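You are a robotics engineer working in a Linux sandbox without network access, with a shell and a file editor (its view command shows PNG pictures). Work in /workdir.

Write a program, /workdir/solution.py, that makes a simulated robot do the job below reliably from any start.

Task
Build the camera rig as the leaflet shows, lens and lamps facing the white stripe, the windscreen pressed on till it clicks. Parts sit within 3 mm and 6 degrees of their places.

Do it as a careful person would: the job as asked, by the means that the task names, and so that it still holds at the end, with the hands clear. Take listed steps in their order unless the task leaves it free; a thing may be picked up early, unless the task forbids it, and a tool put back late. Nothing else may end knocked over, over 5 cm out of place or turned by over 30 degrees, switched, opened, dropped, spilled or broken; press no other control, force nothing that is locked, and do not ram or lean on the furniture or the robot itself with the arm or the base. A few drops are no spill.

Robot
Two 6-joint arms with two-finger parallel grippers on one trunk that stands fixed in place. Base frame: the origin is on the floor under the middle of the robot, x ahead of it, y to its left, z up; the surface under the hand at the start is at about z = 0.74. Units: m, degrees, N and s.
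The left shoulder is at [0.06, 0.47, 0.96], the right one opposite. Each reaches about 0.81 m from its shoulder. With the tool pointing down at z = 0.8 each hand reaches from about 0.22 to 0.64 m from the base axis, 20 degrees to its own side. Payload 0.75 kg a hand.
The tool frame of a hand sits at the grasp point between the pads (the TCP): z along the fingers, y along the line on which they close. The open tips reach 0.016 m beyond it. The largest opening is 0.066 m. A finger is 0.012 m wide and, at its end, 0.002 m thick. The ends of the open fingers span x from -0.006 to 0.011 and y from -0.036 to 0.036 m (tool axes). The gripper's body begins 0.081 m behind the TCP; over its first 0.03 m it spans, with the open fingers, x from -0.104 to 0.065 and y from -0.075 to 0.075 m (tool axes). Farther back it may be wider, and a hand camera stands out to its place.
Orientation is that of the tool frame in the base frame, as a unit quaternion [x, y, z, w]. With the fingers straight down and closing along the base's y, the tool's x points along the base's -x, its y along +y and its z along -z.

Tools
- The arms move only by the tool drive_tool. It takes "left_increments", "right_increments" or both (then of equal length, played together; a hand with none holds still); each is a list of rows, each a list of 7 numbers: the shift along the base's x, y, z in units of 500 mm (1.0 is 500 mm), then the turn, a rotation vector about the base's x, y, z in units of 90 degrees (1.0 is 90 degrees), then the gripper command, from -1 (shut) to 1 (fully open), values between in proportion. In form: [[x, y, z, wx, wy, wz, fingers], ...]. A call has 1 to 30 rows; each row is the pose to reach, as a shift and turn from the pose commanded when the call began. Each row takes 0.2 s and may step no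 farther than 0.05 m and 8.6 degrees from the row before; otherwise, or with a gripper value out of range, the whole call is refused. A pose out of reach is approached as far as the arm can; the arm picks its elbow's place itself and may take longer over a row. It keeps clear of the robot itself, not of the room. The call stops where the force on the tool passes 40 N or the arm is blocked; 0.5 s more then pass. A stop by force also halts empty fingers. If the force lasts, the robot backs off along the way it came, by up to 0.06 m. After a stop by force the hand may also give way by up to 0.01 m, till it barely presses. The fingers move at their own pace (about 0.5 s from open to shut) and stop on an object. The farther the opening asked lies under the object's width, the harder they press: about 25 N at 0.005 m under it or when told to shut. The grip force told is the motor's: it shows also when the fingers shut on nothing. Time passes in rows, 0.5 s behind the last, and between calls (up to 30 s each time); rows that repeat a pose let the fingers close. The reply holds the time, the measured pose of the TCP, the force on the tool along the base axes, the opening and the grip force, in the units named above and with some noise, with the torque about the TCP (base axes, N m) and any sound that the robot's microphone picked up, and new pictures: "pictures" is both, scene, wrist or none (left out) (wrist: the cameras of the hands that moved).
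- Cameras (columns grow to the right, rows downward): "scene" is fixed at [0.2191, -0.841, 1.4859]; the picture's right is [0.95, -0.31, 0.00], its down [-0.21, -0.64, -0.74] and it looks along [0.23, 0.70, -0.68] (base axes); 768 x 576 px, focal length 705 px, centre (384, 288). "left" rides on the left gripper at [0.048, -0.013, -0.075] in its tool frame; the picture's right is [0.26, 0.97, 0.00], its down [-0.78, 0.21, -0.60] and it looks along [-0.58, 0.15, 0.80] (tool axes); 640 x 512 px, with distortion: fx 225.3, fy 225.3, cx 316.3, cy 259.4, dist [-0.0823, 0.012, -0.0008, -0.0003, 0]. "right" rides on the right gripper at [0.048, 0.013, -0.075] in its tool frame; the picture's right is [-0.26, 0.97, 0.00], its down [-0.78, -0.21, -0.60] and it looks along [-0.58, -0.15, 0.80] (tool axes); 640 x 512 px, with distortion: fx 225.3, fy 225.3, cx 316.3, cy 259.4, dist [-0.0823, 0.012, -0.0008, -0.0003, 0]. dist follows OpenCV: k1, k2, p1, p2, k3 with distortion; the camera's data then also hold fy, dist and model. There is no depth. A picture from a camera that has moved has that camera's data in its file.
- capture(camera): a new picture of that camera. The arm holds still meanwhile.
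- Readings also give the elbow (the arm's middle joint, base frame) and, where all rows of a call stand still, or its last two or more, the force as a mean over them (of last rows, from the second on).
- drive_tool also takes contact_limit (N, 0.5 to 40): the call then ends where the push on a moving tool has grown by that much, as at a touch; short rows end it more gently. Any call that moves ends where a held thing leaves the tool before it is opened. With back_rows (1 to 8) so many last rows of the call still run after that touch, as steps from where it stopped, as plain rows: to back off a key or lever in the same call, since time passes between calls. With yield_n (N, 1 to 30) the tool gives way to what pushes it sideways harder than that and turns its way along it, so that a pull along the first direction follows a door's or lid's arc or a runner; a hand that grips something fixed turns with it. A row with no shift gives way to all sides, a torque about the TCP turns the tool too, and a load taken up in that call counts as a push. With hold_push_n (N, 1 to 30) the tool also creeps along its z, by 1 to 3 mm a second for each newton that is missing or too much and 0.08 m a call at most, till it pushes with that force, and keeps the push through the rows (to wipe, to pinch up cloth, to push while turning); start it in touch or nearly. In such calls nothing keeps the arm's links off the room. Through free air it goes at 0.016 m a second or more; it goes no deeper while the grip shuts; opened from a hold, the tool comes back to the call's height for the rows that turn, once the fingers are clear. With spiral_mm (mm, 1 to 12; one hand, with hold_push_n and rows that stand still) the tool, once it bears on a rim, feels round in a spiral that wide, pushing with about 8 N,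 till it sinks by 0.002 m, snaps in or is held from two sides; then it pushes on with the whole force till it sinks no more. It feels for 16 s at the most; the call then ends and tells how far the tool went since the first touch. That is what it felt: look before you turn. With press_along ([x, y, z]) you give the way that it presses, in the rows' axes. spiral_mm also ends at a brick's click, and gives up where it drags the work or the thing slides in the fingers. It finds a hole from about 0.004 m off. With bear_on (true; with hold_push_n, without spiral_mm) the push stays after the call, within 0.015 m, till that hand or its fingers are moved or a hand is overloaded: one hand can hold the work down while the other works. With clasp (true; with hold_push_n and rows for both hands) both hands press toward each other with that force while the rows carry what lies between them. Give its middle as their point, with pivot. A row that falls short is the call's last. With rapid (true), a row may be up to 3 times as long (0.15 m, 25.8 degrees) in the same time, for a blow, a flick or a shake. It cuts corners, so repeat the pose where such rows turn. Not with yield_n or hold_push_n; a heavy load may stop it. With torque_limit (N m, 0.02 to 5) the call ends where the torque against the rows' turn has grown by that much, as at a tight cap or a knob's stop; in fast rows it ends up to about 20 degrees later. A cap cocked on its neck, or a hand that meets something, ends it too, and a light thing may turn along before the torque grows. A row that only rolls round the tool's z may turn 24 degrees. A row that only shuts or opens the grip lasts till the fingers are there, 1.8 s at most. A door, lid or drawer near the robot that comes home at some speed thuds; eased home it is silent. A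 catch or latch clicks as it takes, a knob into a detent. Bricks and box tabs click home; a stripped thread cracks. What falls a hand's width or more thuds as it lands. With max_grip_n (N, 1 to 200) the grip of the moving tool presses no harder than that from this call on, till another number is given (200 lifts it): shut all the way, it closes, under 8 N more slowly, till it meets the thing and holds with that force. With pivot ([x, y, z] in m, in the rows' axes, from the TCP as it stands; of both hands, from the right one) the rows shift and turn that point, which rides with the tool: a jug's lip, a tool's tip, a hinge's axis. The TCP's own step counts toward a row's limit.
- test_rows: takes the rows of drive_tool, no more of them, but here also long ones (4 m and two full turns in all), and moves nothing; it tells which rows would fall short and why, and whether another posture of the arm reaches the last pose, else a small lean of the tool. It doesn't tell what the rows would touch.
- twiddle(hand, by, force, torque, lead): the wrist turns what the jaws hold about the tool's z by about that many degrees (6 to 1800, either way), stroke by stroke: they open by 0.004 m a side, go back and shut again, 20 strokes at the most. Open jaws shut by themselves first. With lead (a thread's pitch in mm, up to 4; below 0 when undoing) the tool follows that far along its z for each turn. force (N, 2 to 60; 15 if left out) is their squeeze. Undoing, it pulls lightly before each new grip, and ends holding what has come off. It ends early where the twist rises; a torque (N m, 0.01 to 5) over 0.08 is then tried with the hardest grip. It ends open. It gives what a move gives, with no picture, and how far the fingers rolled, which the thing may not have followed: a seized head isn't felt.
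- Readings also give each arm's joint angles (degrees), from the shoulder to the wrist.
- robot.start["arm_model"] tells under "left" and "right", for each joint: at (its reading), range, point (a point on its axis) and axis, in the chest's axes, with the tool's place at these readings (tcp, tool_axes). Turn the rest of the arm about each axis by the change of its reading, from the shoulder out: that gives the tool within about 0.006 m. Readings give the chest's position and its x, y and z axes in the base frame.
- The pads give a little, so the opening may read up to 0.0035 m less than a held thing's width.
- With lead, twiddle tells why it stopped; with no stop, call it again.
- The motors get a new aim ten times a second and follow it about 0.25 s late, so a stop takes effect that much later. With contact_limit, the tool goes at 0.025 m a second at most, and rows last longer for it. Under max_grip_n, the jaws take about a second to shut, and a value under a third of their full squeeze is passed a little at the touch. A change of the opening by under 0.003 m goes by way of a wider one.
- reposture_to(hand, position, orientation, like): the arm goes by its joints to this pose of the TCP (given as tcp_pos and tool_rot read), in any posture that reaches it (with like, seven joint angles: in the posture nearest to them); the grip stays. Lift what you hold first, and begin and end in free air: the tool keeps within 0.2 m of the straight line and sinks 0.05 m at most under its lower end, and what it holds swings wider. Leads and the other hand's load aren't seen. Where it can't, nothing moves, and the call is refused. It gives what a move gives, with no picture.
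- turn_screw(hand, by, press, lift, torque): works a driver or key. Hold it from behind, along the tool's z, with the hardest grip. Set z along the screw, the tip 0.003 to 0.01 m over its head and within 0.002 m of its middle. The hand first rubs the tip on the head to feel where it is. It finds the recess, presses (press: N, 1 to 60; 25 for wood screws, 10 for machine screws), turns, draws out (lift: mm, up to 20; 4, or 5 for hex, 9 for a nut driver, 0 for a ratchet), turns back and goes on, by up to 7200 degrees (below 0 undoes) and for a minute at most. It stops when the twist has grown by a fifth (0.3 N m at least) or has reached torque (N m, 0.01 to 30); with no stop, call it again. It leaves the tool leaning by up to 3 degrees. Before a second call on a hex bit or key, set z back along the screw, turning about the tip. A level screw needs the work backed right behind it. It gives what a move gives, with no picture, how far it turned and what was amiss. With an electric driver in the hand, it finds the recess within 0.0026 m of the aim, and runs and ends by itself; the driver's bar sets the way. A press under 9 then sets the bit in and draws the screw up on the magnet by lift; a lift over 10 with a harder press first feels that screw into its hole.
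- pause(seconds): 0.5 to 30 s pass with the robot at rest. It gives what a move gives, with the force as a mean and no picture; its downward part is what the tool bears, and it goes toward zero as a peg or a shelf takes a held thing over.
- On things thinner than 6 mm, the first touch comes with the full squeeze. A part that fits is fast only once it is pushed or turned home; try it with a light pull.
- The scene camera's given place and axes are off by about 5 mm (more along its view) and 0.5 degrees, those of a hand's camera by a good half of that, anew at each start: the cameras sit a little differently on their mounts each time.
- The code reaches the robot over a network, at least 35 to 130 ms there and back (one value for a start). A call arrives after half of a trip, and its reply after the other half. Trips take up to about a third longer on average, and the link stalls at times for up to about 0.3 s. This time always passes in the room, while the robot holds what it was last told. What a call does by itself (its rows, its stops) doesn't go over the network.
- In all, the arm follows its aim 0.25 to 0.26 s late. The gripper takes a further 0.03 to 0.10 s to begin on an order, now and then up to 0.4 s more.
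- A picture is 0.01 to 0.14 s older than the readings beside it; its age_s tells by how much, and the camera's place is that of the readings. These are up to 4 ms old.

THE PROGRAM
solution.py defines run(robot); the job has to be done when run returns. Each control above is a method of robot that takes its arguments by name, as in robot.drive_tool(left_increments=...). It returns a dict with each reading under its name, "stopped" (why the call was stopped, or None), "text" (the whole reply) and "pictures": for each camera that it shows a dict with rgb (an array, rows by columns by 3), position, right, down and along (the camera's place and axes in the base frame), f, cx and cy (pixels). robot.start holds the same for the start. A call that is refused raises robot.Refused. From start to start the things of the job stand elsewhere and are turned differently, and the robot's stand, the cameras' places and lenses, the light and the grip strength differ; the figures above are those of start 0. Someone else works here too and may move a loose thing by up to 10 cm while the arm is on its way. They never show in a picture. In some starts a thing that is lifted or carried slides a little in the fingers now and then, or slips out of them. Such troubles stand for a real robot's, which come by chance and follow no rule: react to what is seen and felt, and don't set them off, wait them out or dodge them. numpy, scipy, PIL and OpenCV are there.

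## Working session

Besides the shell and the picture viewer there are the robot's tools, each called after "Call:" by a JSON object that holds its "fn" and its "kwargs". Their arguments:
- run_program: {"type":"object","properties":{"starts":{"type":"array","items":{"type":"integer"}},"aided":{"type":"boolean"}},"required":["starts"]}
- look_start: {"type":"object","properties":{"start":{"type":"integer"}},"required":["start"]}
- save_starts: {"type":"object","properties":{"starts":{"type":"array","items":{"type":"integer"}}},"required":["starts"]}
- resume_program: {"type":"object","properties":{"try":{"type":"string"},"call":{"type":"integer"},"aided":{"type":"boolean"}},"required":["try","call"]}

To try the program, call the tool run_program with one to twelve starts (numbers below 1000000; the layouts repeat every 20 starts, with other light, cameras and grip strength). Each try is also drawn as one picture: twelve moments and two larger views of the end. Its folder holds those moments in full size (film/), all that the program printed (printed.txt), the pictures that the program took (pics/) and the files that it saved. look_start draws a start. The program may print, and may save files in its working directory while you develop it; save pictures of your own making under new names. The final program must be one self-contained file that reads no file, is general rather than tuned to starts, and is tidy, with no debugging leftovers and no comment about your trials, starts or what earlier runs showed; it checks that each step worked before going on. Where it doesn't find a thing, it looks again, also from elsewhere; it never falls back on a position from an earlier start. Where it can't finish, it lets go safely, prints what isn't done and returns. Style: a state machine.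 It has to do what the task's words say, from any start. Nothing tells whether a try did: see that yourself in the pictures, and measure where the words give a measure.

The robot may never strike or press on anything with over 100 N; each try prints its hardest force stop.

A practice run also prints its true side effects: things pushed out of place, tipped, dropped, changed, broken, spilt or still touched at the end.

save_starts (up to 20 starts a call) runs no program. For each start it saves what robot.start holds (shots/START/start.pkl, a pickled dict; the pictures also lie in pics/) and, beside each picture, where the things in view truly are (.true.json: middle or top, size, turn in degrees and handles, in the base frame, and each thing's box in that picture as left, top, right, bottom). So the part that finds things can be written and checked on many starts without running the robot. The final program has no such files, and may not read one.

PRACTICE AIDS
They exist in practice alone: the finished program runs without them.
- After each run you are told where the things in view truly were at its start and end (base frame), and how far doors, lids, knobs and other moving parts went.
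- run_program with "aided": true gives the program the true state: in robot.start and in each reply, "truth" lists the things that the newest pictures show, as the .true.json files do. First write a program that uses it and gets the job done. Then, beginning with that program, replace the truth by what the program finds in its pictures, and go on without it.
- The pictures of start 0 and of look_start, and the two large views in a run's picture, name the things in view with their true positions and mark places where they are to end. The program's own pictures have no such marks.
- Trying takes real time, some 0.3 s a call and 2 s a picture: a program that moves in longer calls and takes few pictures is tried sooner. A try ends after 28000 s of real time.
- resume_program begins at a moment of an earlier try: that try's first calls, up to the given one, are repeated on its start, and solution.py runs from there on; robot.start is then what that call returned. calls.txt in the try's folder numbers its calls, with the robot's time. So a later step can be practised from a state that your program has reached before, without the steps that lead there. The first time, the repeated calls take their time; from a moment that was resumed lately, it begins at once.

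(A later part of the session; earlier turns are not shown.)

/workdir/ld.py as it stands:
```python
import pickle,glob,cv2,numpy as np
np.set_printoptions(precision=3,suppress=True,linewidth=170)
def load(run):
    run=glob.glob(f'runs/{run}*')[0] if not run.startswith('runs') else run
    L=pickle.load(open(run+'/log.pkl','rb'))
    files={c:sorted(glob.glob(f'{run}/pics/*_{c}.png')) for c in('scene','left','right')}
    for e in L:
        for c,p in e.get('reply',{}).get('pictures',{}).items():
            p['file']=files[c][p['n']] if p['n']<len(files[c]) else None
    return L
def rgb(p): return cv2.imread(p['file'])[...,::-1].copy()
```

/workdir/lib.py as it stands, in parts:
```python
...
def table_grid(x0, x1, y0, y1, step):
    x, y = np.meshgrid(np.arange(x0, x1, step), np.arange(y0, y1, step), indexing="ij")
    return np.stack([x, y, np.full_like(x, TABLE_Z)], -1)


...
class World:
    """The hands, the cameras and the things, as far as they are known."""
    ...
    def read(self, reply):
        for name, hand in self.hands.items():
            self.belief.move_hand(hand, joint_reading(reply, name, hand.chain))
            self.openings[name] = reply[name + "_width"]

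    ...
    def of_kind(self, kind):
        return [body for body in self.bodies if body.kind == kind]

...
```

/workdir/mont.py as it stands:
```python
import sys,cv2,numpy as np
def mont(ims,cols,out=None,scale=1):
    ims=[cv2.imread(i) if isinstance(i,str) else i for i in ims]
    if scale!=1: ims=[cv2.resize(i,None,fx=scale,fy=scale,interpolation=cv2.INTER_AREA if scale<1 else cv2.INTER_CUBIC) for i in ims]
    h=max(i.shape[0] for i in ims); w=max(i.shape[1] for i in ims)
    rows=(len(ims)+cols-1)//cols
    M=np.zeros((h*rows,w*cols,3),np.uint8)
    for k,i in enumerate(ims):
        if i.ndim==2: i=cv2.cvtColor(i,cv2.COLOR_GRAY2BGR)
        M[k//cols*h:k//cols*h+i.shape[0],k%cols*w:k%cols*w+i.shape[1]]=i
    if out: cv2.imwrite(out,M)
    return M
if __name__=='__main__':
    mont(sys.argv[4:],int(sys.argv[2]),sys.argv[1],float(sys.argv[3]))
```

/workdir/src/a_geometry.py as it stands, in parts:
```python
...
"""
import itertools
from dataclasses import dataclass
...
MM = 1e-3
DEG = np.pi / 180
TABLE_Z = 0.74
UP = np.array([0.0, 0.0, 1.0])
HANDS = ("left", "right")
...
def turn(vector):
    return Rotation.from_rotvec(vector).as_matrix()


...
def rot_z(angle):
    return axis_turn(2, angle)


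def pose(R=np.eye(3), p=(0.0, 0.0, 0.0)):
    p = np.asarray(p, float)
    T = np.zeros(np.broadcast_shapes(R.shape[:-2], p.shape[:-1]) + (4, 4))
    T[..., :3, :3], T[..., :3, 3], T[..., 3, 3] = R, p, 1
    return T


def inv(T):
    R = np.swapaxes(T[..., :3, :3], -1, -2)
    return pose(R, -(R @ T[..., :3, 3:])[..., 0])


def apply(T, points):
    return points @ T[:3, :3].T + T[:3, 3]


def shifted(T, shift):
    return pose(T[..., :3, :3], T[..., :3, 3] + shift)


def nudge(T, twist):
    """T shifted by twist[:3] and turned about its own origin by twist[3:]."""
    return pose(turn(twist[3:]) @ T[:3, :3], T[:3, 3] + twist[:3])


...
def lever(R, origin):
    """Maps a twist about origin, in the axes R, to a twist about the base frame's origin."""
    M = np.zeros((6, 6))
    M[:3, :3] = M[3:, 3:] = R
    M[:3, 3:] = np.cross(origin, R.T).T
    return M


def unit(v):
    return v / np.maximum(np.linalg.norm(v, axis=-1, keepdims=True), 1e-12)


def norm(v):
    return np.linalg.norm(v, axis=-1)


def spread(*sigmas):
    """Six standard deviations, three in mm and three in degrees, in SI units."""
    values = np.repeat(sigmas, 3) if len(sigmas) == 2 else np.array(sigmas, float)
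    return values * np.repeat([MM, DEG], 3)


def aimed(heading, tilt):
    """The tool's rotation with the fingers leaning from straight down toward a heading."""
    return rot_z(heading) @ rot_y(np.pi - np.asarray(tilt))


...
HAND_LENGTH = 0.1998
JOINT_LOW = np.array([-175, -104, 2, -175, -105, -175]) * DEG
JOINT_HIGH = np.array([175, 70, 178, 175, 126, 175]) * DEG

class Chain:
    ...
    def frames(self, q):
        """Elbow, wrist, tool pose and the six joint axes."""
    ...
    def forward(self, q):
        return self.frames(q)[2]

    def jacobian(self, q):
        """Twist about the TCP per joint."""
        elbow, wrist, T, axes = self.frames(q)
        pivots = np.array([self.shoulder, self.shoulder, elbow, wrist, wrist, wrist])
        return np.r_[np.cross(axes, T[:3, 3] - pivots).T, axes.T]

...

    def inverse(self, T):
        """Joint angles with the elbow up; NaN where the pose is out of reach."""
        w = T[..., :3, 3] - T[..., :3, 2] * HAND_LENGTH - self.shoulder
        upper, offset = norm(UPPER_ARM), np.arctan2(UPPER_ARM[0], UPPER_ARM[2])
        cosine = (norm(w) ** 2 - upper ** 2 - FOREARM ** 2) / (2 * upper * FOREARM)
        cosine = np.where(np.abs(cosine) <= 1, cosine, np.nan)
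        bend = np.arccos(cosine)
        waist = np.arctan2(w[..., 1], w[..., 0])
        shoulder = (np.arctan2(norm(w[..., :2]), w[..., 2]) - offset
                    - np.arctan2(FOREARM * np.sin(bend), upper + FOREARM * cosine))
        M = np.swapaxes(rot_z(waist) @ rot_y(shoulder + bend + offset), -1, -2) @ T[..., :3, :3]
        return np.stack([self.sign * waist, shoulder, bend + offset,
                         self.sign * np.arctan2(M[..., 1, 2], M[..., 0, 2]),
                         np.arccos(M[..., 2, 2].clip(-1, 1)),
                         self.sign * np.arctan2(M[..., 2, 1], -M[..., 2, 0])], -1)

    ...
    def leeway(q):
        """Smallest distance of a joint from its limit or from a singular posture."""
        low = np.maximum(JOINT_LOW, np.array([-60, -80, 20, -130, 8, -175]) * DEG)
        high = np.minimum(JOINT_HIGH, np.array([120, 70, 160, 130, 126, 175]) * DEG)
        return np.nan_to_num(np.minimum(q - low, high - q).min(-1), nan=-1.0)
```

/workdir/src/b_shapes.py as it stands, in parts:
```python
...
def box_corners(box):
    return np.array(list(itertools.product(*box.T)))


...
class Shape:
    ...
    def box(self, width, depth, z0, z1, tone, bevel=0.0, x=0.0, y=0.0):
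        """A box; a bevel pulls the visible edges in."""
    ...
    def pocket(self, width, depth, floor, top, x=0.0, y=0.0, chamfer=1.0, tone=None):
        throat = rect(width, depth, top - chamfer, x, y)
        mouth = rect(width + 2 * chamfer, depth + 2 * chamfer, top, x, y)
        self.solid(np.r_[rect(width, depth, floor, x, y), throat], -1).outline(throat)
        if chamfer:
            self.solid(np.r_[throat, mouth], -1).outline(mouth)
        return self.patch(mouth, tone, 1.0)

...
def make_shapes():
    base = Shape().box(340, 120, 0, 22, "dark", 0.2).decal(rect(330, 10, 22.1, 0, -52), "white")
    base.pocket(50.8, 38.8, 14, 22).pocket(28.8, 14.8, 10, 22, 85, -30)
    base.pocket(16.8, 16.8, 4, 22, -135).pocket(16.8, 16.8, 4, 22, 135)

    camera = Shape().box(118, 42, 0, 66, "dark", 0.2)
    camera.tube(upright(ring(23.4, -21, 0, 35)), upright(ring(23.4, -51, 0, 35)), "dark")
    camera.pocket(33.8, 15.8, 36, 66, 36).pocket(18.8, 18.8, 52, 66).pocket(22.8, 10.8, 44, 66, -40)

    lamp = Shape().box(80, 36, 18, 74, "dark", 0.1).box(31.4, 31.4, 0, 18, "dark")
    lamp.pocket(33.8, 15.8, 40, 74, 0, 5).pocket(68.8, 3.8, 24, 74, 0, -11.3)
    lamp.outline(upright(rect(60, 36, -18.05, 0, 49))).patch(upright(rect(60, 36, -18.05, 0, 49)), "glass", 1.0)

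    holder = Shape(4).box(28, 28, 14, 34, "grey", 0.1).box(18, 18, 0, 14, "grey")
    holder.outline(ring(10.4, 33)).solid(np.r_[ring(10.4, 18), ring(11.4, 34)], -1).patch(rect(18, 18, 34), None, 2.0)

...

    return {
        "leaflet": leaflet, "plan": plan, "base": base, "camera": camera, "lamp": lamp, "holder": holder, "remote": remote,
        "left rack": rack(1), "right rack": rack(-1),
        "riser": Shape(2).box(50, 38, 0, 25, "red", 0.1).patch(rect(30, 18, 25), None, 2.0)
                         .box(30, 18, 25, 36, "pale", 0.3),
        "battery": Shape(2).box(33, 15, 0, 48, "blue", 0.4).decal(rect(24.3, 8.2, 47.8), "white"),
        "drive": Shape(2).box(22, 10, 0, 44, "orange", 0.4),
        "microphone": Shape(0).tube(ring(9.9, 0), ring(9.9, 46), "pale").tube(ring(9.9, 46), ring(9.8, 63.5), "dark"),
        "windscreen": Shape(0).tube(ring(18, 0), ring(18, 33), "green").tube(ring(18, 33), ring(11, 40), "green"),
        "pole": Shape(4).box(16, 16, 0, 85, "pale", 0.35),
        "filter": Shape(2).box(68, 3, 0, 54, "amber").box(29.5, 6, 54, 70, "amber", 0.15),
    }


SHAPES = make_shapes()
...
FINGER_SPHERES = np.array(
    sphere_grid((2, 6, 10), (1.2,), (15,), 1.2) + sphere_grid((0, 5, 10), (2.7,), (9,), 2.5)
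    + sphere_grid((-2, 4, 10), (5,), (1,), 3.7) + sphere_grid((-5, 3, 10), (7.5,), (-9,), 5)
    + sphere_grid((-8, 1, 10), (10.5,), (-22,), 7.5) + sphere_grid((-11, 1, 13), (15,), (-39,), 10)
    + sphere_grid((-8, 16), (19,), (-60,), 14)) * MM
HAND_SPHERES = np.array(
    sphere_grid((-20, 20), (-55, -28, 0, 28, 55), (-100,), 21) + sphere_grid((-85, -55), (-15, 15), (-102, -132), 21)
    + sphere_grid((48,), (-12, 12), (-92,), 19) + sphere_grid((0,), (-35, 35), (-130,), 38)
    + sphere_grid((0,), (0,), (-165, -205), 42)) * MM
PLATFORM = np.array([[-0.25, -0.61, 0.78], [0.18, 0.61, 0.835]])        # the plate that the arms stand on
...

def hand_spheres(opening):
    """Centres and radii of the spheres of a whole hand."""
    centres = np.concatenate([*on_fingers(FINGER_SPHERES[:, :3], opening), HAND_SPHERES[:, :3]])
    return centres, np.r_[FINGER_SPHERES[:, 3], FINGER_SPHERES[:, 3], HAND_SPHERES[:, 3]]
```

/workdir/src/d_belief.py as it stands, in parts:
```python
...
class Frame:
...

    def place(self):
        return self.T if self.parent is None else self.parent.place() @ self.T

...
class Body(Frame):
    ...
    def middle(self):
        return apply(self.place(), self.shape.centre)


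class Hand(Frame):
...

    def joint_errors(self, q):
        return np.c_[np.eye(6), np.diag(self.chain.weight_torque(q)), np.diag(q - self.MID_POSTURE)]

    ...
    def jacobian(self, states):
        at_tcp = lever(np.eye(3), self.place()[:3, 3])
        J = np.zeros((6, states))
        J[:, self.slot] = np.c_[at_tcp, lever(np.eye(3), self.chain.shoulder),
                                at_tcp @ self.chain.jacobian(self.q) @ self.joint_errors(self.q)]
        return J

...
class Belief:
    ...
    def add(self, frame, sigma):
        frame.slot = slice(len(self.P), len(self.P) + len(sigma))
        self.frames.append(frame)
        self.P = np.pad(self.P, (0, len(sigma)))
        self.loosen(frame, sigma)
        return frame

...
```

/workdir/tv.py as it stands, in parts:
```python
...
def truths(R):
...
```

```bash
cd /workdir && python - <<'EOF'
s=open('src/a_geometry.py').read()
i=s.index('    def jacobian(self, q):');j=s.index('    def inverse(self, T):')
s=s[:i]+'''    def pivots(self, elbow, wrist):
        return np.stack(np.broadcast_arrays(self.shoulder, self.shoulder, elbow, wrist, wrist, wrist), -2)

    def jacobian(self, q, point=None):
        """Twist per joint, about the TCP or another point that rides with the tool."""
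        elbow, wrist, T, axes = self.frames(q)
        point = T[:3, 3] if point is None else point
        return np.r_[np.cross(axes, point - self.pivots(elbow, wrist)).T, axes.T]

    def weight_torque(self, q):
        """Rough torque of the arm's own weight on each joint."""
        elbow, wrist, T, axes = self.frames(q)
        links = ((0.8, (self.shoulder + elbow) / 2, 2), (0.7, (elbow + wrist) / 2, 3),
                 (1.0, wrist + T[..., :3, :3] @ [-0.01, 0, 0.09], 6))
        pivots, sideways = self.pivots(elbow, wrist), np.cross(axes, UP)
        return sum(9.81 * mass * ((centre[..., None, :] - pivots) * sideways).sum(-1) * (np.arange(6) < joints)
                   for mass, centre, joints in links)

'''+s[j:]
s=s.replace('''        low = np.maximum(JOINT_LOW, np.array([-60, -80, 20, -130, 8, -175]) * DEG)
        high = np.minimum(JOINT_HIGH, np.array([120, 70, 160, 130, 126, 175]) * DEG)
        return np.nan_to_num(np.minimum(q - low, high - q).min(-1), nan=-1.0)''','''        return np.nan_to_num(np.minimum(q - JOINT_LOW, JOINT_HIGH - q).min(-1), nan=-1.0)''')
s=s.replace('''JOINT_LOW = np.array([-175, -104, 2, -175, -105, -175]) * DEG
JOINT_HIGH = np.array([175, 70, 178, 175, 126, 175]) * DEG''','''JOINT_LOW = np.array([-60, -70, 27, -130, 10, -171]) * DEG      # the part of each joint's range that is used
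JOINT_HIGH = np.array([110, 67, 160, 130, 118, 171]) * DEG''')
s=s.replace('''def norm(v):
    return np.linalg.norm(v, axis=-1)''','''def norm(v):
    return np.sqrt(np.einsum("...i,...i", v, v))''').replace("return v / np.maximum(np.linalg.norm(v, axis=-1, keepdims=True), 1e-12)","return v / np.maximum(norm(v), 1e-12)[..., None]")
s=s.replace('''def nudge(T, twist):''','''def backed(T, distance):
    """A tool pose drawn back along its fingers."""
    return shifted(T, -distance * T[..., :3, 2])


def nudge(T, twist):''')
open('src/a_geometry.py','w').write(s)
s=open('src/d_belief.py').read()
i=s.index('    def joint_errors(self, q):');j=s.index('    def place(self):\n        if self.T is None')
s=s[:i]+'''    def joint_error(self, q):
        zero, sag, gain = self.errors[12:].reshape(3, 6)
        return zero + sag * self.chain.weight_torque(q) + gain * (q - self.MID_POSTURE)

    def foot(self):
        shoulder = pose(p=self.chain.shoulder)
        return nudge(shoulder, self.errors[6:12]) @ inv(shoulder)

    def true_pose(self, q):
        return nudge(self.foot() @ self.chain.forward(q + self.joint_error(q)), self.errors[:6])

    def reading_for(self, T):
        """The joint readings at which the hand is truly at T; NaN where that is out of reach."""
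        q = self.chain.inverse(inv(self.foot()) @ nudge(T, -self.errors[:6]))
        return q - self.joint_error(q - self.errors[12:18])

'''+s[j:]
s=s.replace('''        J[:, self.slot] = np.c_[at_tcp, lever(np.eye(3), self.chain.shoulder),
                                at_tcp @ self.chain.jacobian(self.q) @ self.joint_errors(self.q)]''','''        joints = at_tcp @ self.chain.jacobian(self.q)
        J[:, self.slot] = np.c_[at_tcp, lever(np.eye(3), self.chain.shoulder), joints,
                                joints * self.chain.weight_torque(self.q), joints * (self.q - self.MID_POSTURE)]''')
open('src/d_belief.py','w').write(s)
s=open('src/a_geometry.py').read()
s=s.replace("return pose(turn(twist[3:]) @ T[:3, :3], T[:3, 3] + twist[:3])","return pose(turn(twist[3:]) @ T[..., :3, :3], T[..., :3, 3] + twist[:3])")
s=s.replace('''def apply(T, points):
    return points @ T[:3, :3].T + T[:3, 3]''','''def apply(T, points):
    """Points moved by a pose, or rows of points by each of a stack of poses."""
    return points @ np.swapaxes(T[..., :3, :3], -1, -2) + (T[:3, 3] if T.ndim == 2 else T[..., None, :3, 3])''')
open('src/a_geometry.py','w').write(s)
s=open('src/b_shapes.py').read()
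s=s.replace('''    camera.pocket(33.8''','''    camera.boxes[1:] = [np.array([[-a, -51, 35 - b], [a, -21, 35 + b]]) * MM
                        for a, b in ((25, 11), (22.5, 18), (18, 22.5), (11, 25))]
    camera.pocket(33.8''')
i=s.index('def hand_spheres');
s=s[:i]+'''def hand_spheres(openings):
    """Centres and radii of the spheres of a whole hand, for one opening or several; the body has a margin."""
    spheres = np.r_[FINGER_SPHERES, FINGER_SPHERES * [1, -1, 1, 1], HAND_SPHERES + [0, 0, 0, 4 * MM]]
    side = np.repeat([1, -1, 0], [len(FINGER_SPHERES), len(FINGER_SPHERES), len(HAND_SPHERES)])
    return spheres[:, :3] + np.multiply.outer(openings, np.outer(side, [0, 0.5, 0])), spheres[:, 3]
'''
open('src/b_shapes.py','w').write(s)
EOF
cat > src/g_planner.py <<'EOF'


# ---------------------------------------------------------------- the leaflet's steps

@dataclass(frozen=True)
class Step:
    name: str
    kind: str
    host: str           # the step whose part takes this one, or the base
    foot: tuple         # where the part's foot ends on the host, in mm
    depth: float        # how far it slides into or over the host, in mm


def both_sides(kind, host, foot, depth):
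    return [Step(f"{side} {kind}", kind, host if host == "base" else f"{side} {host}",
                 (sign * foot[0], *foot[1:]), depth) for side, sign in (("left", -1), ("right", 1))]


STEPS = [
    Step("riser", "riser", "base", (0, 0, 14), 8),
    Step("remote", "remote", "base", (85, -30, 10), 12),
    Step("camera", "camera", "riser", (0, 0, 25), 11),
    Step("drive", "drive", "camera", (-40, 0, 44), 22),
    Step("camera battery", "battery", "camera", (36, 0, 36), 30),
    Step("holder", "holder", "camera", (0, 0, 52), 14),
    Step("microphone", "microphone", "holder", (0, 0, 18), 16),
    Step("windscreen", "windscreen", "microphone", (0, 0, 38), 26),
    *both_sides("pole", "base", (135, 0, 6), 16),
    *both_sides("lamp", "pole", (0, 0, 69), 16),
    *both_sides("battery", "lamp", (0, 5, 40), 34),
    *both_sides("filter", "lamp", (0, -11.3, 24), 50)]


# ---------------------------------------------------------------- grasps

FULL_OPENING = 0.066
PAD = np.array([4, 0, 5]) * MM      # middle of what the pads touch, in the tool's axes

# Where the pads may take a part: the axis they close along, its width there, and points (sideways, height), in mm.
GRIPS = {
    "riser": (("y", 38, [(0, 19)]), ("x", 50, [(0, 19)])),
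    "remote": (("x", 28, [(0, 40), (0, 28)]),),
    "camera": (("y", 42, [(side * x, z) for side in (1, -1) for x, z in ((17, 60), (24, 55), (32, 50))]),),
    "drive": (("y", 10, [(0, 34)]), ("x", 22, [(0, 34)])),
    "battery": (("y", 15, [(0, 41)]), ("x", 33, [(0, 41)])),
    "holder": (("y", 28, [(0, 25)]),),
    "microphone": (("y", 20, [(0, 42)]),),
    "windscreen": (("y", 36, [(0, 19)]),),
    "pole": (("y", 16, [(0, 58)]),),
    "lamp": (("y", 36, [(0, 55)]),),
    "filter": (("x", 29.5, [(0, 64)]), ("y", 6, [(0, 65)]))}


@dataclass
class Grasps:
    """Poses of the tool in a part's frame, with the part's width there and a cost."""
    tools: np.ndarray
    widths: np.ndarray
    costs: np.ndarray

    def __getitem__(self, index):
        return Grasps(self.tools[index], self.widths[index], self.costs[index])

    def costing(self, more):
        """Those that stay possible with more costs, the cheapest first."""
        costs = self.costs + more
        return Grasps(self.tools, self.widths, costs)[np.argsort(costs)[:np.isfinite(costs).sum()]]


def box_distance(points, boxes):
    return np.min([norm((np.abs(points - box.mean(0)) - (box[1] - box[0]) / 2).clip(0)) for box in boxes], 0)


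@functools.lru_cache(None)
def grasps_of(kind):
    rows, shape = [], SHAPES[kind]
    for axis, width, points in GRIPS[kind]:
        plane = rot_z(np.pi / 2 * (axis == "x"))
        for rank, (x, z) in enumerate(points):
            for lean, flip, short in itertools.product(np.arange(-180, 180, 10) * DEG, (0, np.pi), (0, 3, 6)):
                R = plane @ aimed(0, lean) @ rot_z(flip)
                tool = pose(R, plane @ [x, 0, z] * MM - R @ (PAD + short * MM * UP))
                rows.append((tool, width * MM, 0.1 * short + (abs(x) / 30 if kind == "camera" else 0.5 * rank)))
    grasps = Grasps(*map(np.array, zip(*rows)))
    centres, radii = hand_spheres(grasps.widths + 4 * MM)
    room = np.min([(box_distance(apply(backed(grasps.tools, back), centres), shape.boxes) - radii).min(1)
                   for back in (0, 8 * MM, 20 * MM)], 0)
    return grasps[room > 1.5 * MM]


def turned_alike(shape, place):
    """All poses that look like the given one."""
    count = shape.symmetry or 24
    return place[..., None, :, :] @ pose(rot_z(np.arange(count) * 2 * np.pi / count))


# ---------------------------------------------------------------- planning

AMPLE = 25 * MM         # clearances beyond this are all alike
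STANDOFF = 55 * MM      # from where a grasp is looked at, along the fingers
HOVER = 25 * MM         # from where a seat is looked at, over its mouth
OPEN_BY = 14 * MM       # how much wider than a part the fingers come to it
LET_GO_BY = 7 * MM
STOP_COST = 4.0         # what a stop on the table counts against an awkward grasp
PEDESTAL = np.array([[-0.1, -0.09, -0.13], [0.09, 0.09, 0.05]])


@dataclass
class Way:
    """How a part gets to its seat, or to a stop on the table."""
    cost: float
    hand: str
    tool: np.ndarray
    width: float
    target: np.ndarray
    seats: bool


class Planner:
    def __init__(self, world):
        self.world = world
        self.fixtures = [PLATFORM] + [PEDESTAL + hand.chain.shoulder for hand in world.hands.values()]

    def clearance(self, centres, radii, but=()):
        """For each row of spheres, its distance from the table, the robot's stand and the things."""
        points, radii = centres.reshape(-1, 3), np.broadcast_to(radii, centres.shape[:-1]).ravel()
        room = np.minimum(points[:, 2] - TABLE_Z - radii, AMPLE)
        near = points[:, 0] < 0.25
        room[near] = np.minimum(room[near], box_distance(points[near], self.fixtures) - radii[near])
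        for body in self.world.bodies:
            if body not in but:
                near = norm(points - body.middle()) < radii + body.shape.radius + AMPLE
                distance = box_distance(apply(inv(body.place()), points[near]), body.shape.boxes)
                room[near] = np.minimum(room[near], distance - radii[near])
        return room.reshape(centres.shape[:-1]).min(-1)

    def arm_clearance(self, name, tools, q, openings, but=()):
        centres, radii = hand_spheres(openings)
        elbow, wrist = self.world.hands[name].chain.frames(q)[:2]
        forearm = wrist[:, None] + (elbow - wrist)[:, None] * np.array([[0.15], [0.3], [0.45], [0.6]])
        return self.clearance(np.concatenate([apply(tools, centres), forearm], 1), np.r_[radii, [0.04] * 4], but)

    def posture_cost(self, name, tools):
        """How awkward the poses are for an arm, and their joint readings."""
        hand = self.world.hands[name]
        q = hand.reading_for(tools)
        leeway, lean = hand.chain.leeway(q), np.arccos(-tools[..., 2, 2].clip(-1, 1))
        cost = ((lean / (55 * DEG)) ** 2 + 1.5 * (1 - leeway / (25 * DEG)).clip(0) ** 2
                + 0.3 * (q[..., 5] / np.pi) ** 2 + 0.3 * (q[..., 3] / (np.pi / 2)) ** 2)
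        return np.where((leeway > 0) & (lean < 75 * DEG), cost, np.inf), q

    def appraise(self, name, part, place, grasps, open_by, rise):
        """What it costs to take or leave the part at a place, for each grasp and each pose that looks alike."""
        tools = turned_alike(part.shape, place) @ grasps.tools[:, None]
        shape, widths = tools.shape[:2], np.repeat(grasps.widths, tools.shape[1])
        tools = tools.reshape(-1, 4, 4)
        opened = np.minimum(widths + open_by, FULL_OPENING)
        ways = ((tools, opened), (backed(tools, 20 * MM), opened), (backed(tools, STANDOFF), opened),
                (shifted(tools, rise / 2 * UP), widths), (shifted(tools, rise * UP), widths))
        cost, room = self.posture_cost(name, tools)[0], np.full(len(tools), AMPLE)
        for poses, openings in ways:
            live = np.flatnonzero(np.isfinite(cost))
            posture, q = self.posture_cost(name, poses[live])
            cost[live] = np.maximum(cost[live], posture)
            room[live] = np.minimum(room[live], self.arm_clearance(name, poses[live], q, openings[live], [part]))
            cost[~(room > 0.8 * MM)] = np.inf
        return (cost + 2 * (1 - room / (8 * MM)).clip(0) ** 2).reshape(shape)

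    def at_seat(self, name, part, seat, grasps, step):
        """The cost of seating, which grows where the hand's camera looks along the part or up at it."""
        eye = (grasps.tools @ self.world.cameras[name].T)[:, :3, 3]
        slant = np.arctan2(norm(eye[:, :2]), eye[:, 2])
        blind = 2 * (1 - slant / (22 * DEG)).clip(0) + ((slant - 55 * DEG) / (20 * DEG)).clip(0)
        return self.appraise(name, part, seat, grasps, LET_GO_BY, step.depth * MM + HOVER) + blind[:, None]

    def pick(self, part, seat, step):
        """The best way to take up a part, with its further way in view; None if there is none."""
        grasps, starts = grasps_of(part.kind), {}
        for name in HANDS:
            costs = self.appraise(name, part, part.place(), grasps, OPEN_BY, 50 * MM)
            alike = turned_alike(part.shape, np.eye(4))[costs.argmin(1)]
            starts[name] = Grasps(alike @ grasps.tools, grasps.widths, grasps.costs).costing(costs.min(1))
        return self.onward(part, starts, seat, step)

    def onward(self, part, starts, seat, step):
        """The best way for a part in one of the given grasps: to its seat, or else to a stop on the table."""
        ways = []
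        for name, grasps in starts.items():
            if len(grasps.costs):
                costs = self.at_seat(name, part, seat, grasps, step) + grasps.costs[:, None]
                g, k = np.unravel_index(costs.argmin(), costs.shape)
                ways.append(Way(costs[g, k], name, grasps.tools[g], grasps.widths[g],
                                turned_alike(part.shape, seat)[k], True))
        least = min((grasps.costs[0] for grasps in starts.values() if len(grasps.costs)), default=np.inf)
        if min((way.cost for way in ways), default=np.inf) > least + STOP_COST + 2:
            ways += self.stops(part, starts, seat, step)
        return min((way for way in ways if np.isfinite(way.cost)), key=lambda way: way.cost, default=None)

    def free_spots(self, part):
        """Roomy points of the table, within the ground that the things stand on."""
        ground = np.concatenate([apply(body.place(), box_corners(np.array(body.shape.bounds)))[:, :2]
                                 for body in self.world.bodies if body.kind != "leaflet" and body.parent is None])
        spots = table_grid(0.27, 0.64, -0.42, 0.43, 0.03).reshape(-1, 3)
        planes = ConvexHull(ground).equations
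        spots = spots[(spots[:, :2] @ planes[:, :2].T + planes[:, 2]).max(1) < -0.02]
        size = part.shape.radius + 10 * MM
        room = self.clearance(spots[:, None] + size * UP + 2 * AMPLE * UP * 0, size, [part])
        return spots[room > -1e-9]

    def stops(self, part, starts, seat, step):
        """Ways by a stop on the table, from where the part can be taken anew."""
        grasps, spots = grasps_of(part.kind), self.free_spots(part)
        ends = {name: grasps.costing(self.at_seat(name, part, seat, grasps, step).min(1)) for name in HANDS}
        yaws = np.arange(0, 360 / (part.shape.symmetry or 360), 20) * DEG
        for rests in (part.shape.rests()[:1], part.shape.rests()[1:-1]):
            places = (pose(rot_z(yaws), spots[:, None])[:, :, None] @ np.array(rests)).reshape(-1, 4, 4)
            ways = self.best_stops(part, places, starts, ends)
            if ways:
                return ways
        return []

    def best_stops(self, part, places, starts, ends):
        def rough(name, grasps):
            _, distinct = np.unique(grasps.tools[:, :3, :3].reshape(-1, 9).round(2), axis=0, return_index=True)
            grasps = grasps[np.sort(distinct)[:14]]
            tools = turned_alike(part.shape, places)[:, None] @ grasps.tools[:, None]
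            return (self.posture_cost(name, tools)[0].min(2) + grasps.costs).min(1, initial=np.inf)

        guess = sum(np.minimum(*(rough(name, side[name]) if name in side else np.inf for name in HANDS))
                    for side in (starts, ends))
        guess, ways = guess + 0.3 * self.world.rng.random(len(guess)), []
        for place in places[np.argsort(guess)[:min(np.isfinite(guess).sum(), 40)]]:
            onward = min((self.appraise(name, part, place, grasps[:60], OPEN_BY, 50 * MM)
                          + grasps.costs[:60, None]).min(initial=np.inf) for name, grasps in ends.items())
            for name, grasps in starts.items():
                costs = self.appraise(name, part, place, grasps[:60], LET_GO_BY, HOVER) + grasps.costs[:60, None]
                if np.isfinite(costs).any() and np.isfinite(onward):
                    g, k = np.unravel_index(costs.argmin(), costs.shape)
                    ways.append(Way(costs[g, k] + onward + STOP_COST, name, grasps.tools[g], grasps.widths[g],
                                    turned_alike(part.shape, place)[k], False))
            if len(ways) >= 8:
                break
        return ways

    def route(self, name, goal, opening, held=None):
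        """Joint waypoints from where the arm is to the goal that keep clear of everything; None if there are none."""
        hand = self.world.hands[name]

        def room(q):
            tools = hand.true_pose(q)
            arm = self.arm_clearance(name, tools, q, opening, [held])
            if held is None:
                return arm
            corners = np.concatenate([box_corners(box) for box in held.shape.boxes])
            corners = np.r_[corners, (corners[:, None] + corners).reshape(-1, 3)[::3] / 2]
            return np.minimum(arm, self.clearance(apply(tools @ held.T, corners), 0, [held]))

        def raised(q, height):
            up = hand.reading_for(shifted(hand.true_pose(q), height * UP))
            return up if hand.chain.leeway(up) > 0 else q - [0, height / 0.5, 0, 0, 0, 0]

        ends, best = room(np.array([hand.q, goal])), (1 * MM, None)
        for lift_a, lift_b in sorted(itertools.product((0, 0.04, 0.09, 0.15, 0.22), repeat=2), key=sum):
            points = [hand.q] + [raised(hand.q, lift_a)] * (lift_a > 0) + [raised(goal, lift_b)] * (lift_b > 0) + [goal]
            q = resample(hand.chain, points, 0.25)
            tcp = hand.chain.forward(q)[:, :3, 3]
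            excused = np.maximum(AMPLE - ends[0] - 0.3 * norm(tcp - tcp[0]), AMPLE - ends[1] - 0.3 * norm(tcp - tcp[-1]))
            least = (room(q) + excused.clip(0)).min()
            if least > best[0]:
                best = least, points[1:]
            if least > 0.75 * AMPLE:
                break
        return best[1]


def resample(chain, points, pace):
    """Joint vectors along the waypoints, so close that each step is at most `pace` of what a row may take."""
    path = [points[0]]
    for a, b in zip(points, points[1:]):
        fine = np.linspace(a, b, 41)
        T = chain.forward(fine)
        angles = Rotation.from_matrix(T[1:, :3, :3] @ np.swapaxes(T[:-1, :3, :3], 1, 2)).magnitude()
        steps = np.maximum(norm(np.diff(T[:, :3, 3], axis=0)) / 0.05, angles / (8.6 * DEG))
        length = np.r_[0, np.cumsum(np.maximum(steps, np.abs(b - a).max() / 40 / (12 * DEG)) + 1e-9)]
        marks = np.linspace(0, length[-1], int(np.ceil(length[-1] / pace)) + 1)[1:]
        path += list(a + np.outer(np.interp(marks, length, np.linspace(0, 1, 41)), b - a))
    return np.array(path)
EOF
sed -i 's/^import itertools/import functools\nimport itertools/' src/a_geometry.py
sed -i 's/room = self.clearance(spots\[:, None\] + size \* UP + 2 \* AMPLE \* UP \* 0, size, \[part\])/room = self.clearance(spots[:, None] + 15 * MM * UP, 0, [part], size + AMPLE, False)/' src/g_planner.py
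python - <<'EOF'
s=open('/workdir/src/g_planner.py').read()
s=s.replace('''        size = part.shape.radius + 10 * MM
        room = self.clearance(spots[:, None] + 15 * MM * UP, 0, [part], size + AMPLE, False)
        return spots[room > -1e-9]
''','''        room = np.min([box_distance(apply(inv(body.place()), spots + 15 * MM * UP), [np.array(body.shape.bounds)])
                       for body in self.world.bodies if body is not part], 0)
        return spots[room > norm(np.diff(part.shape.bounds, axis=0)[0, :2]) / 2 + 22 * MM]
''')
open('/workdir/src/g_planner.py','w').write(s)
EOF
cat > p1.py <<'EOF'
from tv import *
import sys
def layout(k):
    r=pickle.load(open(f'shots/{k}/start.pkl','rb'));W=World(r)
    R=[dict(truth=json.load(open(f'shots/{k}/pics/000_{c}.true.json'))['things']) for c in('scene',)+HANDS]
    if glob.glob(f'runs/009_start{k+20}'): R+=[e['reply'] for e in pickle.load(open(f'runs/009_start{k+20}/log.pkl','rb'))]
    for kind,T in truths(R): W.add(kind,T,spread(1,1))
    if k==18: W.add('battery',pose(rot_z(-1*DEG+np.pi/2),[.493,-.211,.74])@SHAPES['battery'].rests()[2],spread(1,1))
    return W
if __name__=='__main__':
  for k in map(int,sys.argv[1:]):
    W=layout(k);P=Planner(W);placed={'base':W.of_kind('base')[0]};out=[];t=time.process_time()
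    for st in STEPS:
        if st.host not in placed: continue
        parts=[b for b in W.of_kind(st.kind) if b not in placed.values()]
        if not parts: out.append('-');continue
        seat=placed[st.host].place()@pose(p=np.array(st.foot)*MM);txt=st.kind[:3]+':'
        for n in range(3):
            ways=[(P.pick(p,seat,st),p) for p in parts];ways=[w for w in ways if w[0]]
            if not ways: txt+='NONE';parts[0].T=seat;placed[st.name]=parts[0];break
            w,p=min(ways,key=lambda w:w[0].cost);lean=np.arccos(-(w.target@w.tool)[2,2])/DEG
            txt+='%s%.0f/%.1f'%(w.hand[0].upper(),lean,w.cost)
            p.T=w.target;parts=[p]
            if w.seats: p.T=seat;placed[st.name]=p;break
            txt+='>'
        out.append(txt)
    print(k,'%.0fs'%(time.process_time()-t),*out,flush=True)
EOF
export OMP_NUM_THREADS=1 OPENBLAS_NUM_THREADS=1; (python p1.py 0 1 2 3 4 5 6 7 8 9 > /tmp/a.txt 2>&1 &  sleep 1; python p1.py 10 11 12 13 14 15 16 17 18 19 > /tmp/b.txt 2>&1; wait); cat /tmp/a.txt /tmp/b.txt
```

```text
0 23s ris:R30/2.6 rem:R50/7.6>NONE cam:R20/3.2 dri:R40/3.1 bat:L0/5.5>L10/5.6>R10/5.6> hol:R30/2.8 mic:L40/2.2 win:NONE pol:L20/0.7 pol:NONE lam:L20/2.0 lam:NONE bat:L30/4.4 bat:R10/2.3 fil:L30/2.2 fil:R10/0.9
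1 28s ris:L40/4.4 rem:R10/5.6>L30/1.5 cam:L10/8.5>R30/3.0 dri:R20/1.7 bat:L30/2.9 hol:L40/3.5 mic:L40/1.3 win:NONE pol:R10/0.2 pol:L10/0.3 lam:R20/0.5 lam:NONE bat:L10/6.7>R10/6.5>R0/6.4> bat:R0/6.8>NONE fil:L0/5.1>L0/5.0>L0/4.9> fil:R10/6.2>NONE
2 23s ris:NONE rem:R10/0.1 cam:R20/2.1 dri:R40/2.9 bat:R20/1.7 hol:R30/2.4 mic:L40/2.0 - pol:L20/0.6 pol:NONE lam:L20/0.5 lam:NONE bat:R20/8.9>NONE bat:L0/6.5>L10/6.5>R10/6.4> fil:R0/5.6>NONE fil:L0/4.7>R10/4.6>R10/4.6>
3 18s ris:L30/3.5 rem:NONE cam:R0/1.4 dri:R20/1.6 bat:L50/3.9 hol:R10/1.1 mic:L30/0.7 win:NONE pol:L10/0.2 pol:R10/0.1 lam:L10/0.9 lam:R10/0.1 bat:R0/6.7>NONE bat:L10/6.1>R0/2.0 fil:L10/1.1 fil:R10/1.1
4 8s ris:L30/3.1 rem:NONE cam:L20/2.7 dri:R20/1.4 bat:R0/1.0 hol:R20/2.0 mic:L30/0.8 - pol:L10/0.1 pol:NONE lam:R40/4.1 lam:NONE bat:L10/2.3 bat:NONE fil:NONE fil:R10/0.9
5 23s ris:L0/1.2 rem:R0/4.3>L10/0.2 cam:L0/1.5 dri:R20/1.6 bat:R40/3.1 hol:NONE mic:NONE win:NONE pol:L0/4.1>L0/4.1>R10/4.2> pol:R0/4.2>NONE lam:L10/0.2 bat:L0/2.0 fil:R0/5.2>NONE
6 32s ris:L20/2.8 rem:NONE cam:R30/3.5 dri:R50/4.0 bat:R30/2.6 hol:R40/3.3 mic:L30/0.8 - pol:R0/4.2>NONE pol:L0/4.3>R10/0.2 lam:R0/4.2>NONE lam:L10/4.4>R10/0.3 bat:NONE bat:L10/6.7>R10/6.7>R10/6.7> fil:R0/5.0>NONE fil:L0/5.0>L10/5.0>L10/5.0>
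7 16s ris:L10/1.4 rem:R10/0.4 cam:L10/1.5 dri:R40/5.2 bat:L20/1.7 hol:R40/3.1 mic:NONE win:NONE pol:NONE pol:R0/4.2>NONE lam:NONE lam:NONE bat:R10/6.2>NONE bat:L10/6.5>R10/2.4 fil:R10/5.0>L10/0.9 fil:L0/5.1>R10/1.0
8 8s ris:NONE rem:NONE cam:NONE dri:NONE bat:L0/1.0 hol:R10/5.0>NONE mic:NONE - pol:NONE pol:R30/1.2 lam:L10/0.1 lam:NONE bat:L0/2.2 bat:L30/4.3 fil:L10/1.0 fil:R40/2.6
9 21s ris:L20/2.4 rem:R0/0.4 cam:L20/1.9 dri:R40/3.0 bat:R20/1.8 hol:R30/3.4 mic:L20/0.6 win:NONE pol:R10/4.2>NONE pol:L0/4.2>L10/4.2>R10/4.2> lam:L10/0.1 bat:NONE fil:R10/5.1>NONE
10 26s ris:L10/1.5 rem:R30/2.1 cam:L10/1.6 dri:R10/5.0>L10/0.9 bat:L20/1.7 hol:R0/5.6>L20/1.5 mic:R50/2.8 - pol:R10/4.2>NONE pol:L50/4.6 lam:R20/6.1>L10/0.2 lam:NONE bat:R10/6.3>L0/2.1 bat:L0/8.6>R40/4.6 fil:R10/5.2>NONE fil:L0/6.4>L0/6.3>L10/6.5>
11 16s ris:R10/1.5 rem:NONE cam:L20/2.4 dri:R20/1.5 bat:R20/2.1 hol:R10/1.2 mic:L30/0.8 win:NONE pol:L10/0.1 pol:NONE lam:R0/4.2>NONE lam:L10/4.9>R10/0.2 bat:L40/5.2 bat:R20/7.7>R0/2.0 fil:R0/7.0>L40/2.9 fil:L40/7.0>R10/0.9
12 18s ris:R30/4.0 rem:R10/0.5 cam:L30/3.1 dri:R50/5.6 bat:R30/2.3 hol:L40/3.4 mic:L40/1.4 - pol:L10/0.3 pol:R10/0.3 lam:R10/4.6>NONE lam:L0/5.0>L0/4.5>R20/0.4 bat:L10/3.4 bat:L20/8.0>R10/3.5 fil:R0/5.3>L20/1.3 fil:L0/5.3>L10/5.3>L10/5.3>
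13 25s ris:L20/1.9 rem:R0/4.4>L20/0.4 cam:L10/1.7 dri:R20/1.9 bat:L10/1.1 hol:L20/2.5 mic:NONE win:NONE pol:R10/0.2 pol:NONE lam:L0/4.3>R10/0.2 lam:R30/5.5>NONE bat:L10/6.4>R10/6.4>R0/6.3> bat:L20/4.4 fil:R10/0.9 fil:NONE
14 19s ris:L10/1.6 rem:R0/0.5 cam:L0/1.8 dri:NONE bat:R20/1.8 hol:R40/3.5 mic:NONE - pol:NONE pol:R0/4.1>NONE lam:R0/4.1>L10/0.1 lam:L10/4.3>R10/0.1 bat:NONE bat:L0/6.5>L10/6.4>R0/6.3> fil:L10/1.0 fil:R10/4.6>R10/4.6>R10/4.6>
15 10s ris:L0/1.0 rem:R10/0.6 cam:L0/1.4 dri:L10/1.7 bat:R30/2.3 hol:NONE mic:NONE - pol:L10/0.2 pol:L30/1.5 lam:L10/0.1 lam:NONE bat:L0/2.0 bat:L30/4.2 fil:L10/0.9 fil:R10/1.1
16 23s ris:R20/2.8 rem:R10/0.2 cam:R20/2.1 dri:R40/3.1 bat:R20/1.6 hol:R30/2.4 mic:R20/0.7 win:NONE pol:L20/0.7 pol:NONE lam:L20/1.2 lam:R10/0.1 bat:L30/4.2 bat:L10/6.4>R10/6.4>R0/6.3> fil:R0/5.7>NONE fil:L0/4.7>R10/4.6>R10/4.6>
17 23s ris:L30/3.6 rem:NONE cam:R10/1.5 dri:R20/1.6 bat:R20/2.2 hol:NONE mic:L40/1.3 - pol:R10/4.3>NONE pol:L0/4.2>L0/4.2>L10/4.2> lam:R10/4.4>L10/0.2 bat:L10/2.6 fil:L10/1.0
18 28s ris:L20/2.4 rem:NONE cam:R10/1.9 dri:R30/2.7 bat:L30/2.7 hol:L20/2.0 mic:L30/0.8 win:R40/2.9 pol:R0/4.2>NONE pol:R50/4.0 lam:R0/4.2>L10/0.2 lam:L10/4.3>R0/4.1>NONE bat:R10/10.2>L60/3.6 bat:L0/6.1>R0/6.1>R0/6.1> fil:R0/5.0>NONE fil:L0/4.6>R0/4.6>R0/4.6>
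19 25s ris:R10/8.9>R30/3.5 rem:R40/2.6 cam:L30/2.8 dri:R50/4.0 bat:R30/2.2 hol:R30/4.1 mic:L40/1.3 - pol:L10/0.2 pol:R10/0.2 lam:L20/0.8 lam:NONE bat:NONE bat:R0/6.6>R0/6.5>R0/6.5> fil:R10/5.2>NONE fil:L10/5.0>R0/5.0>R0/4.9>
```

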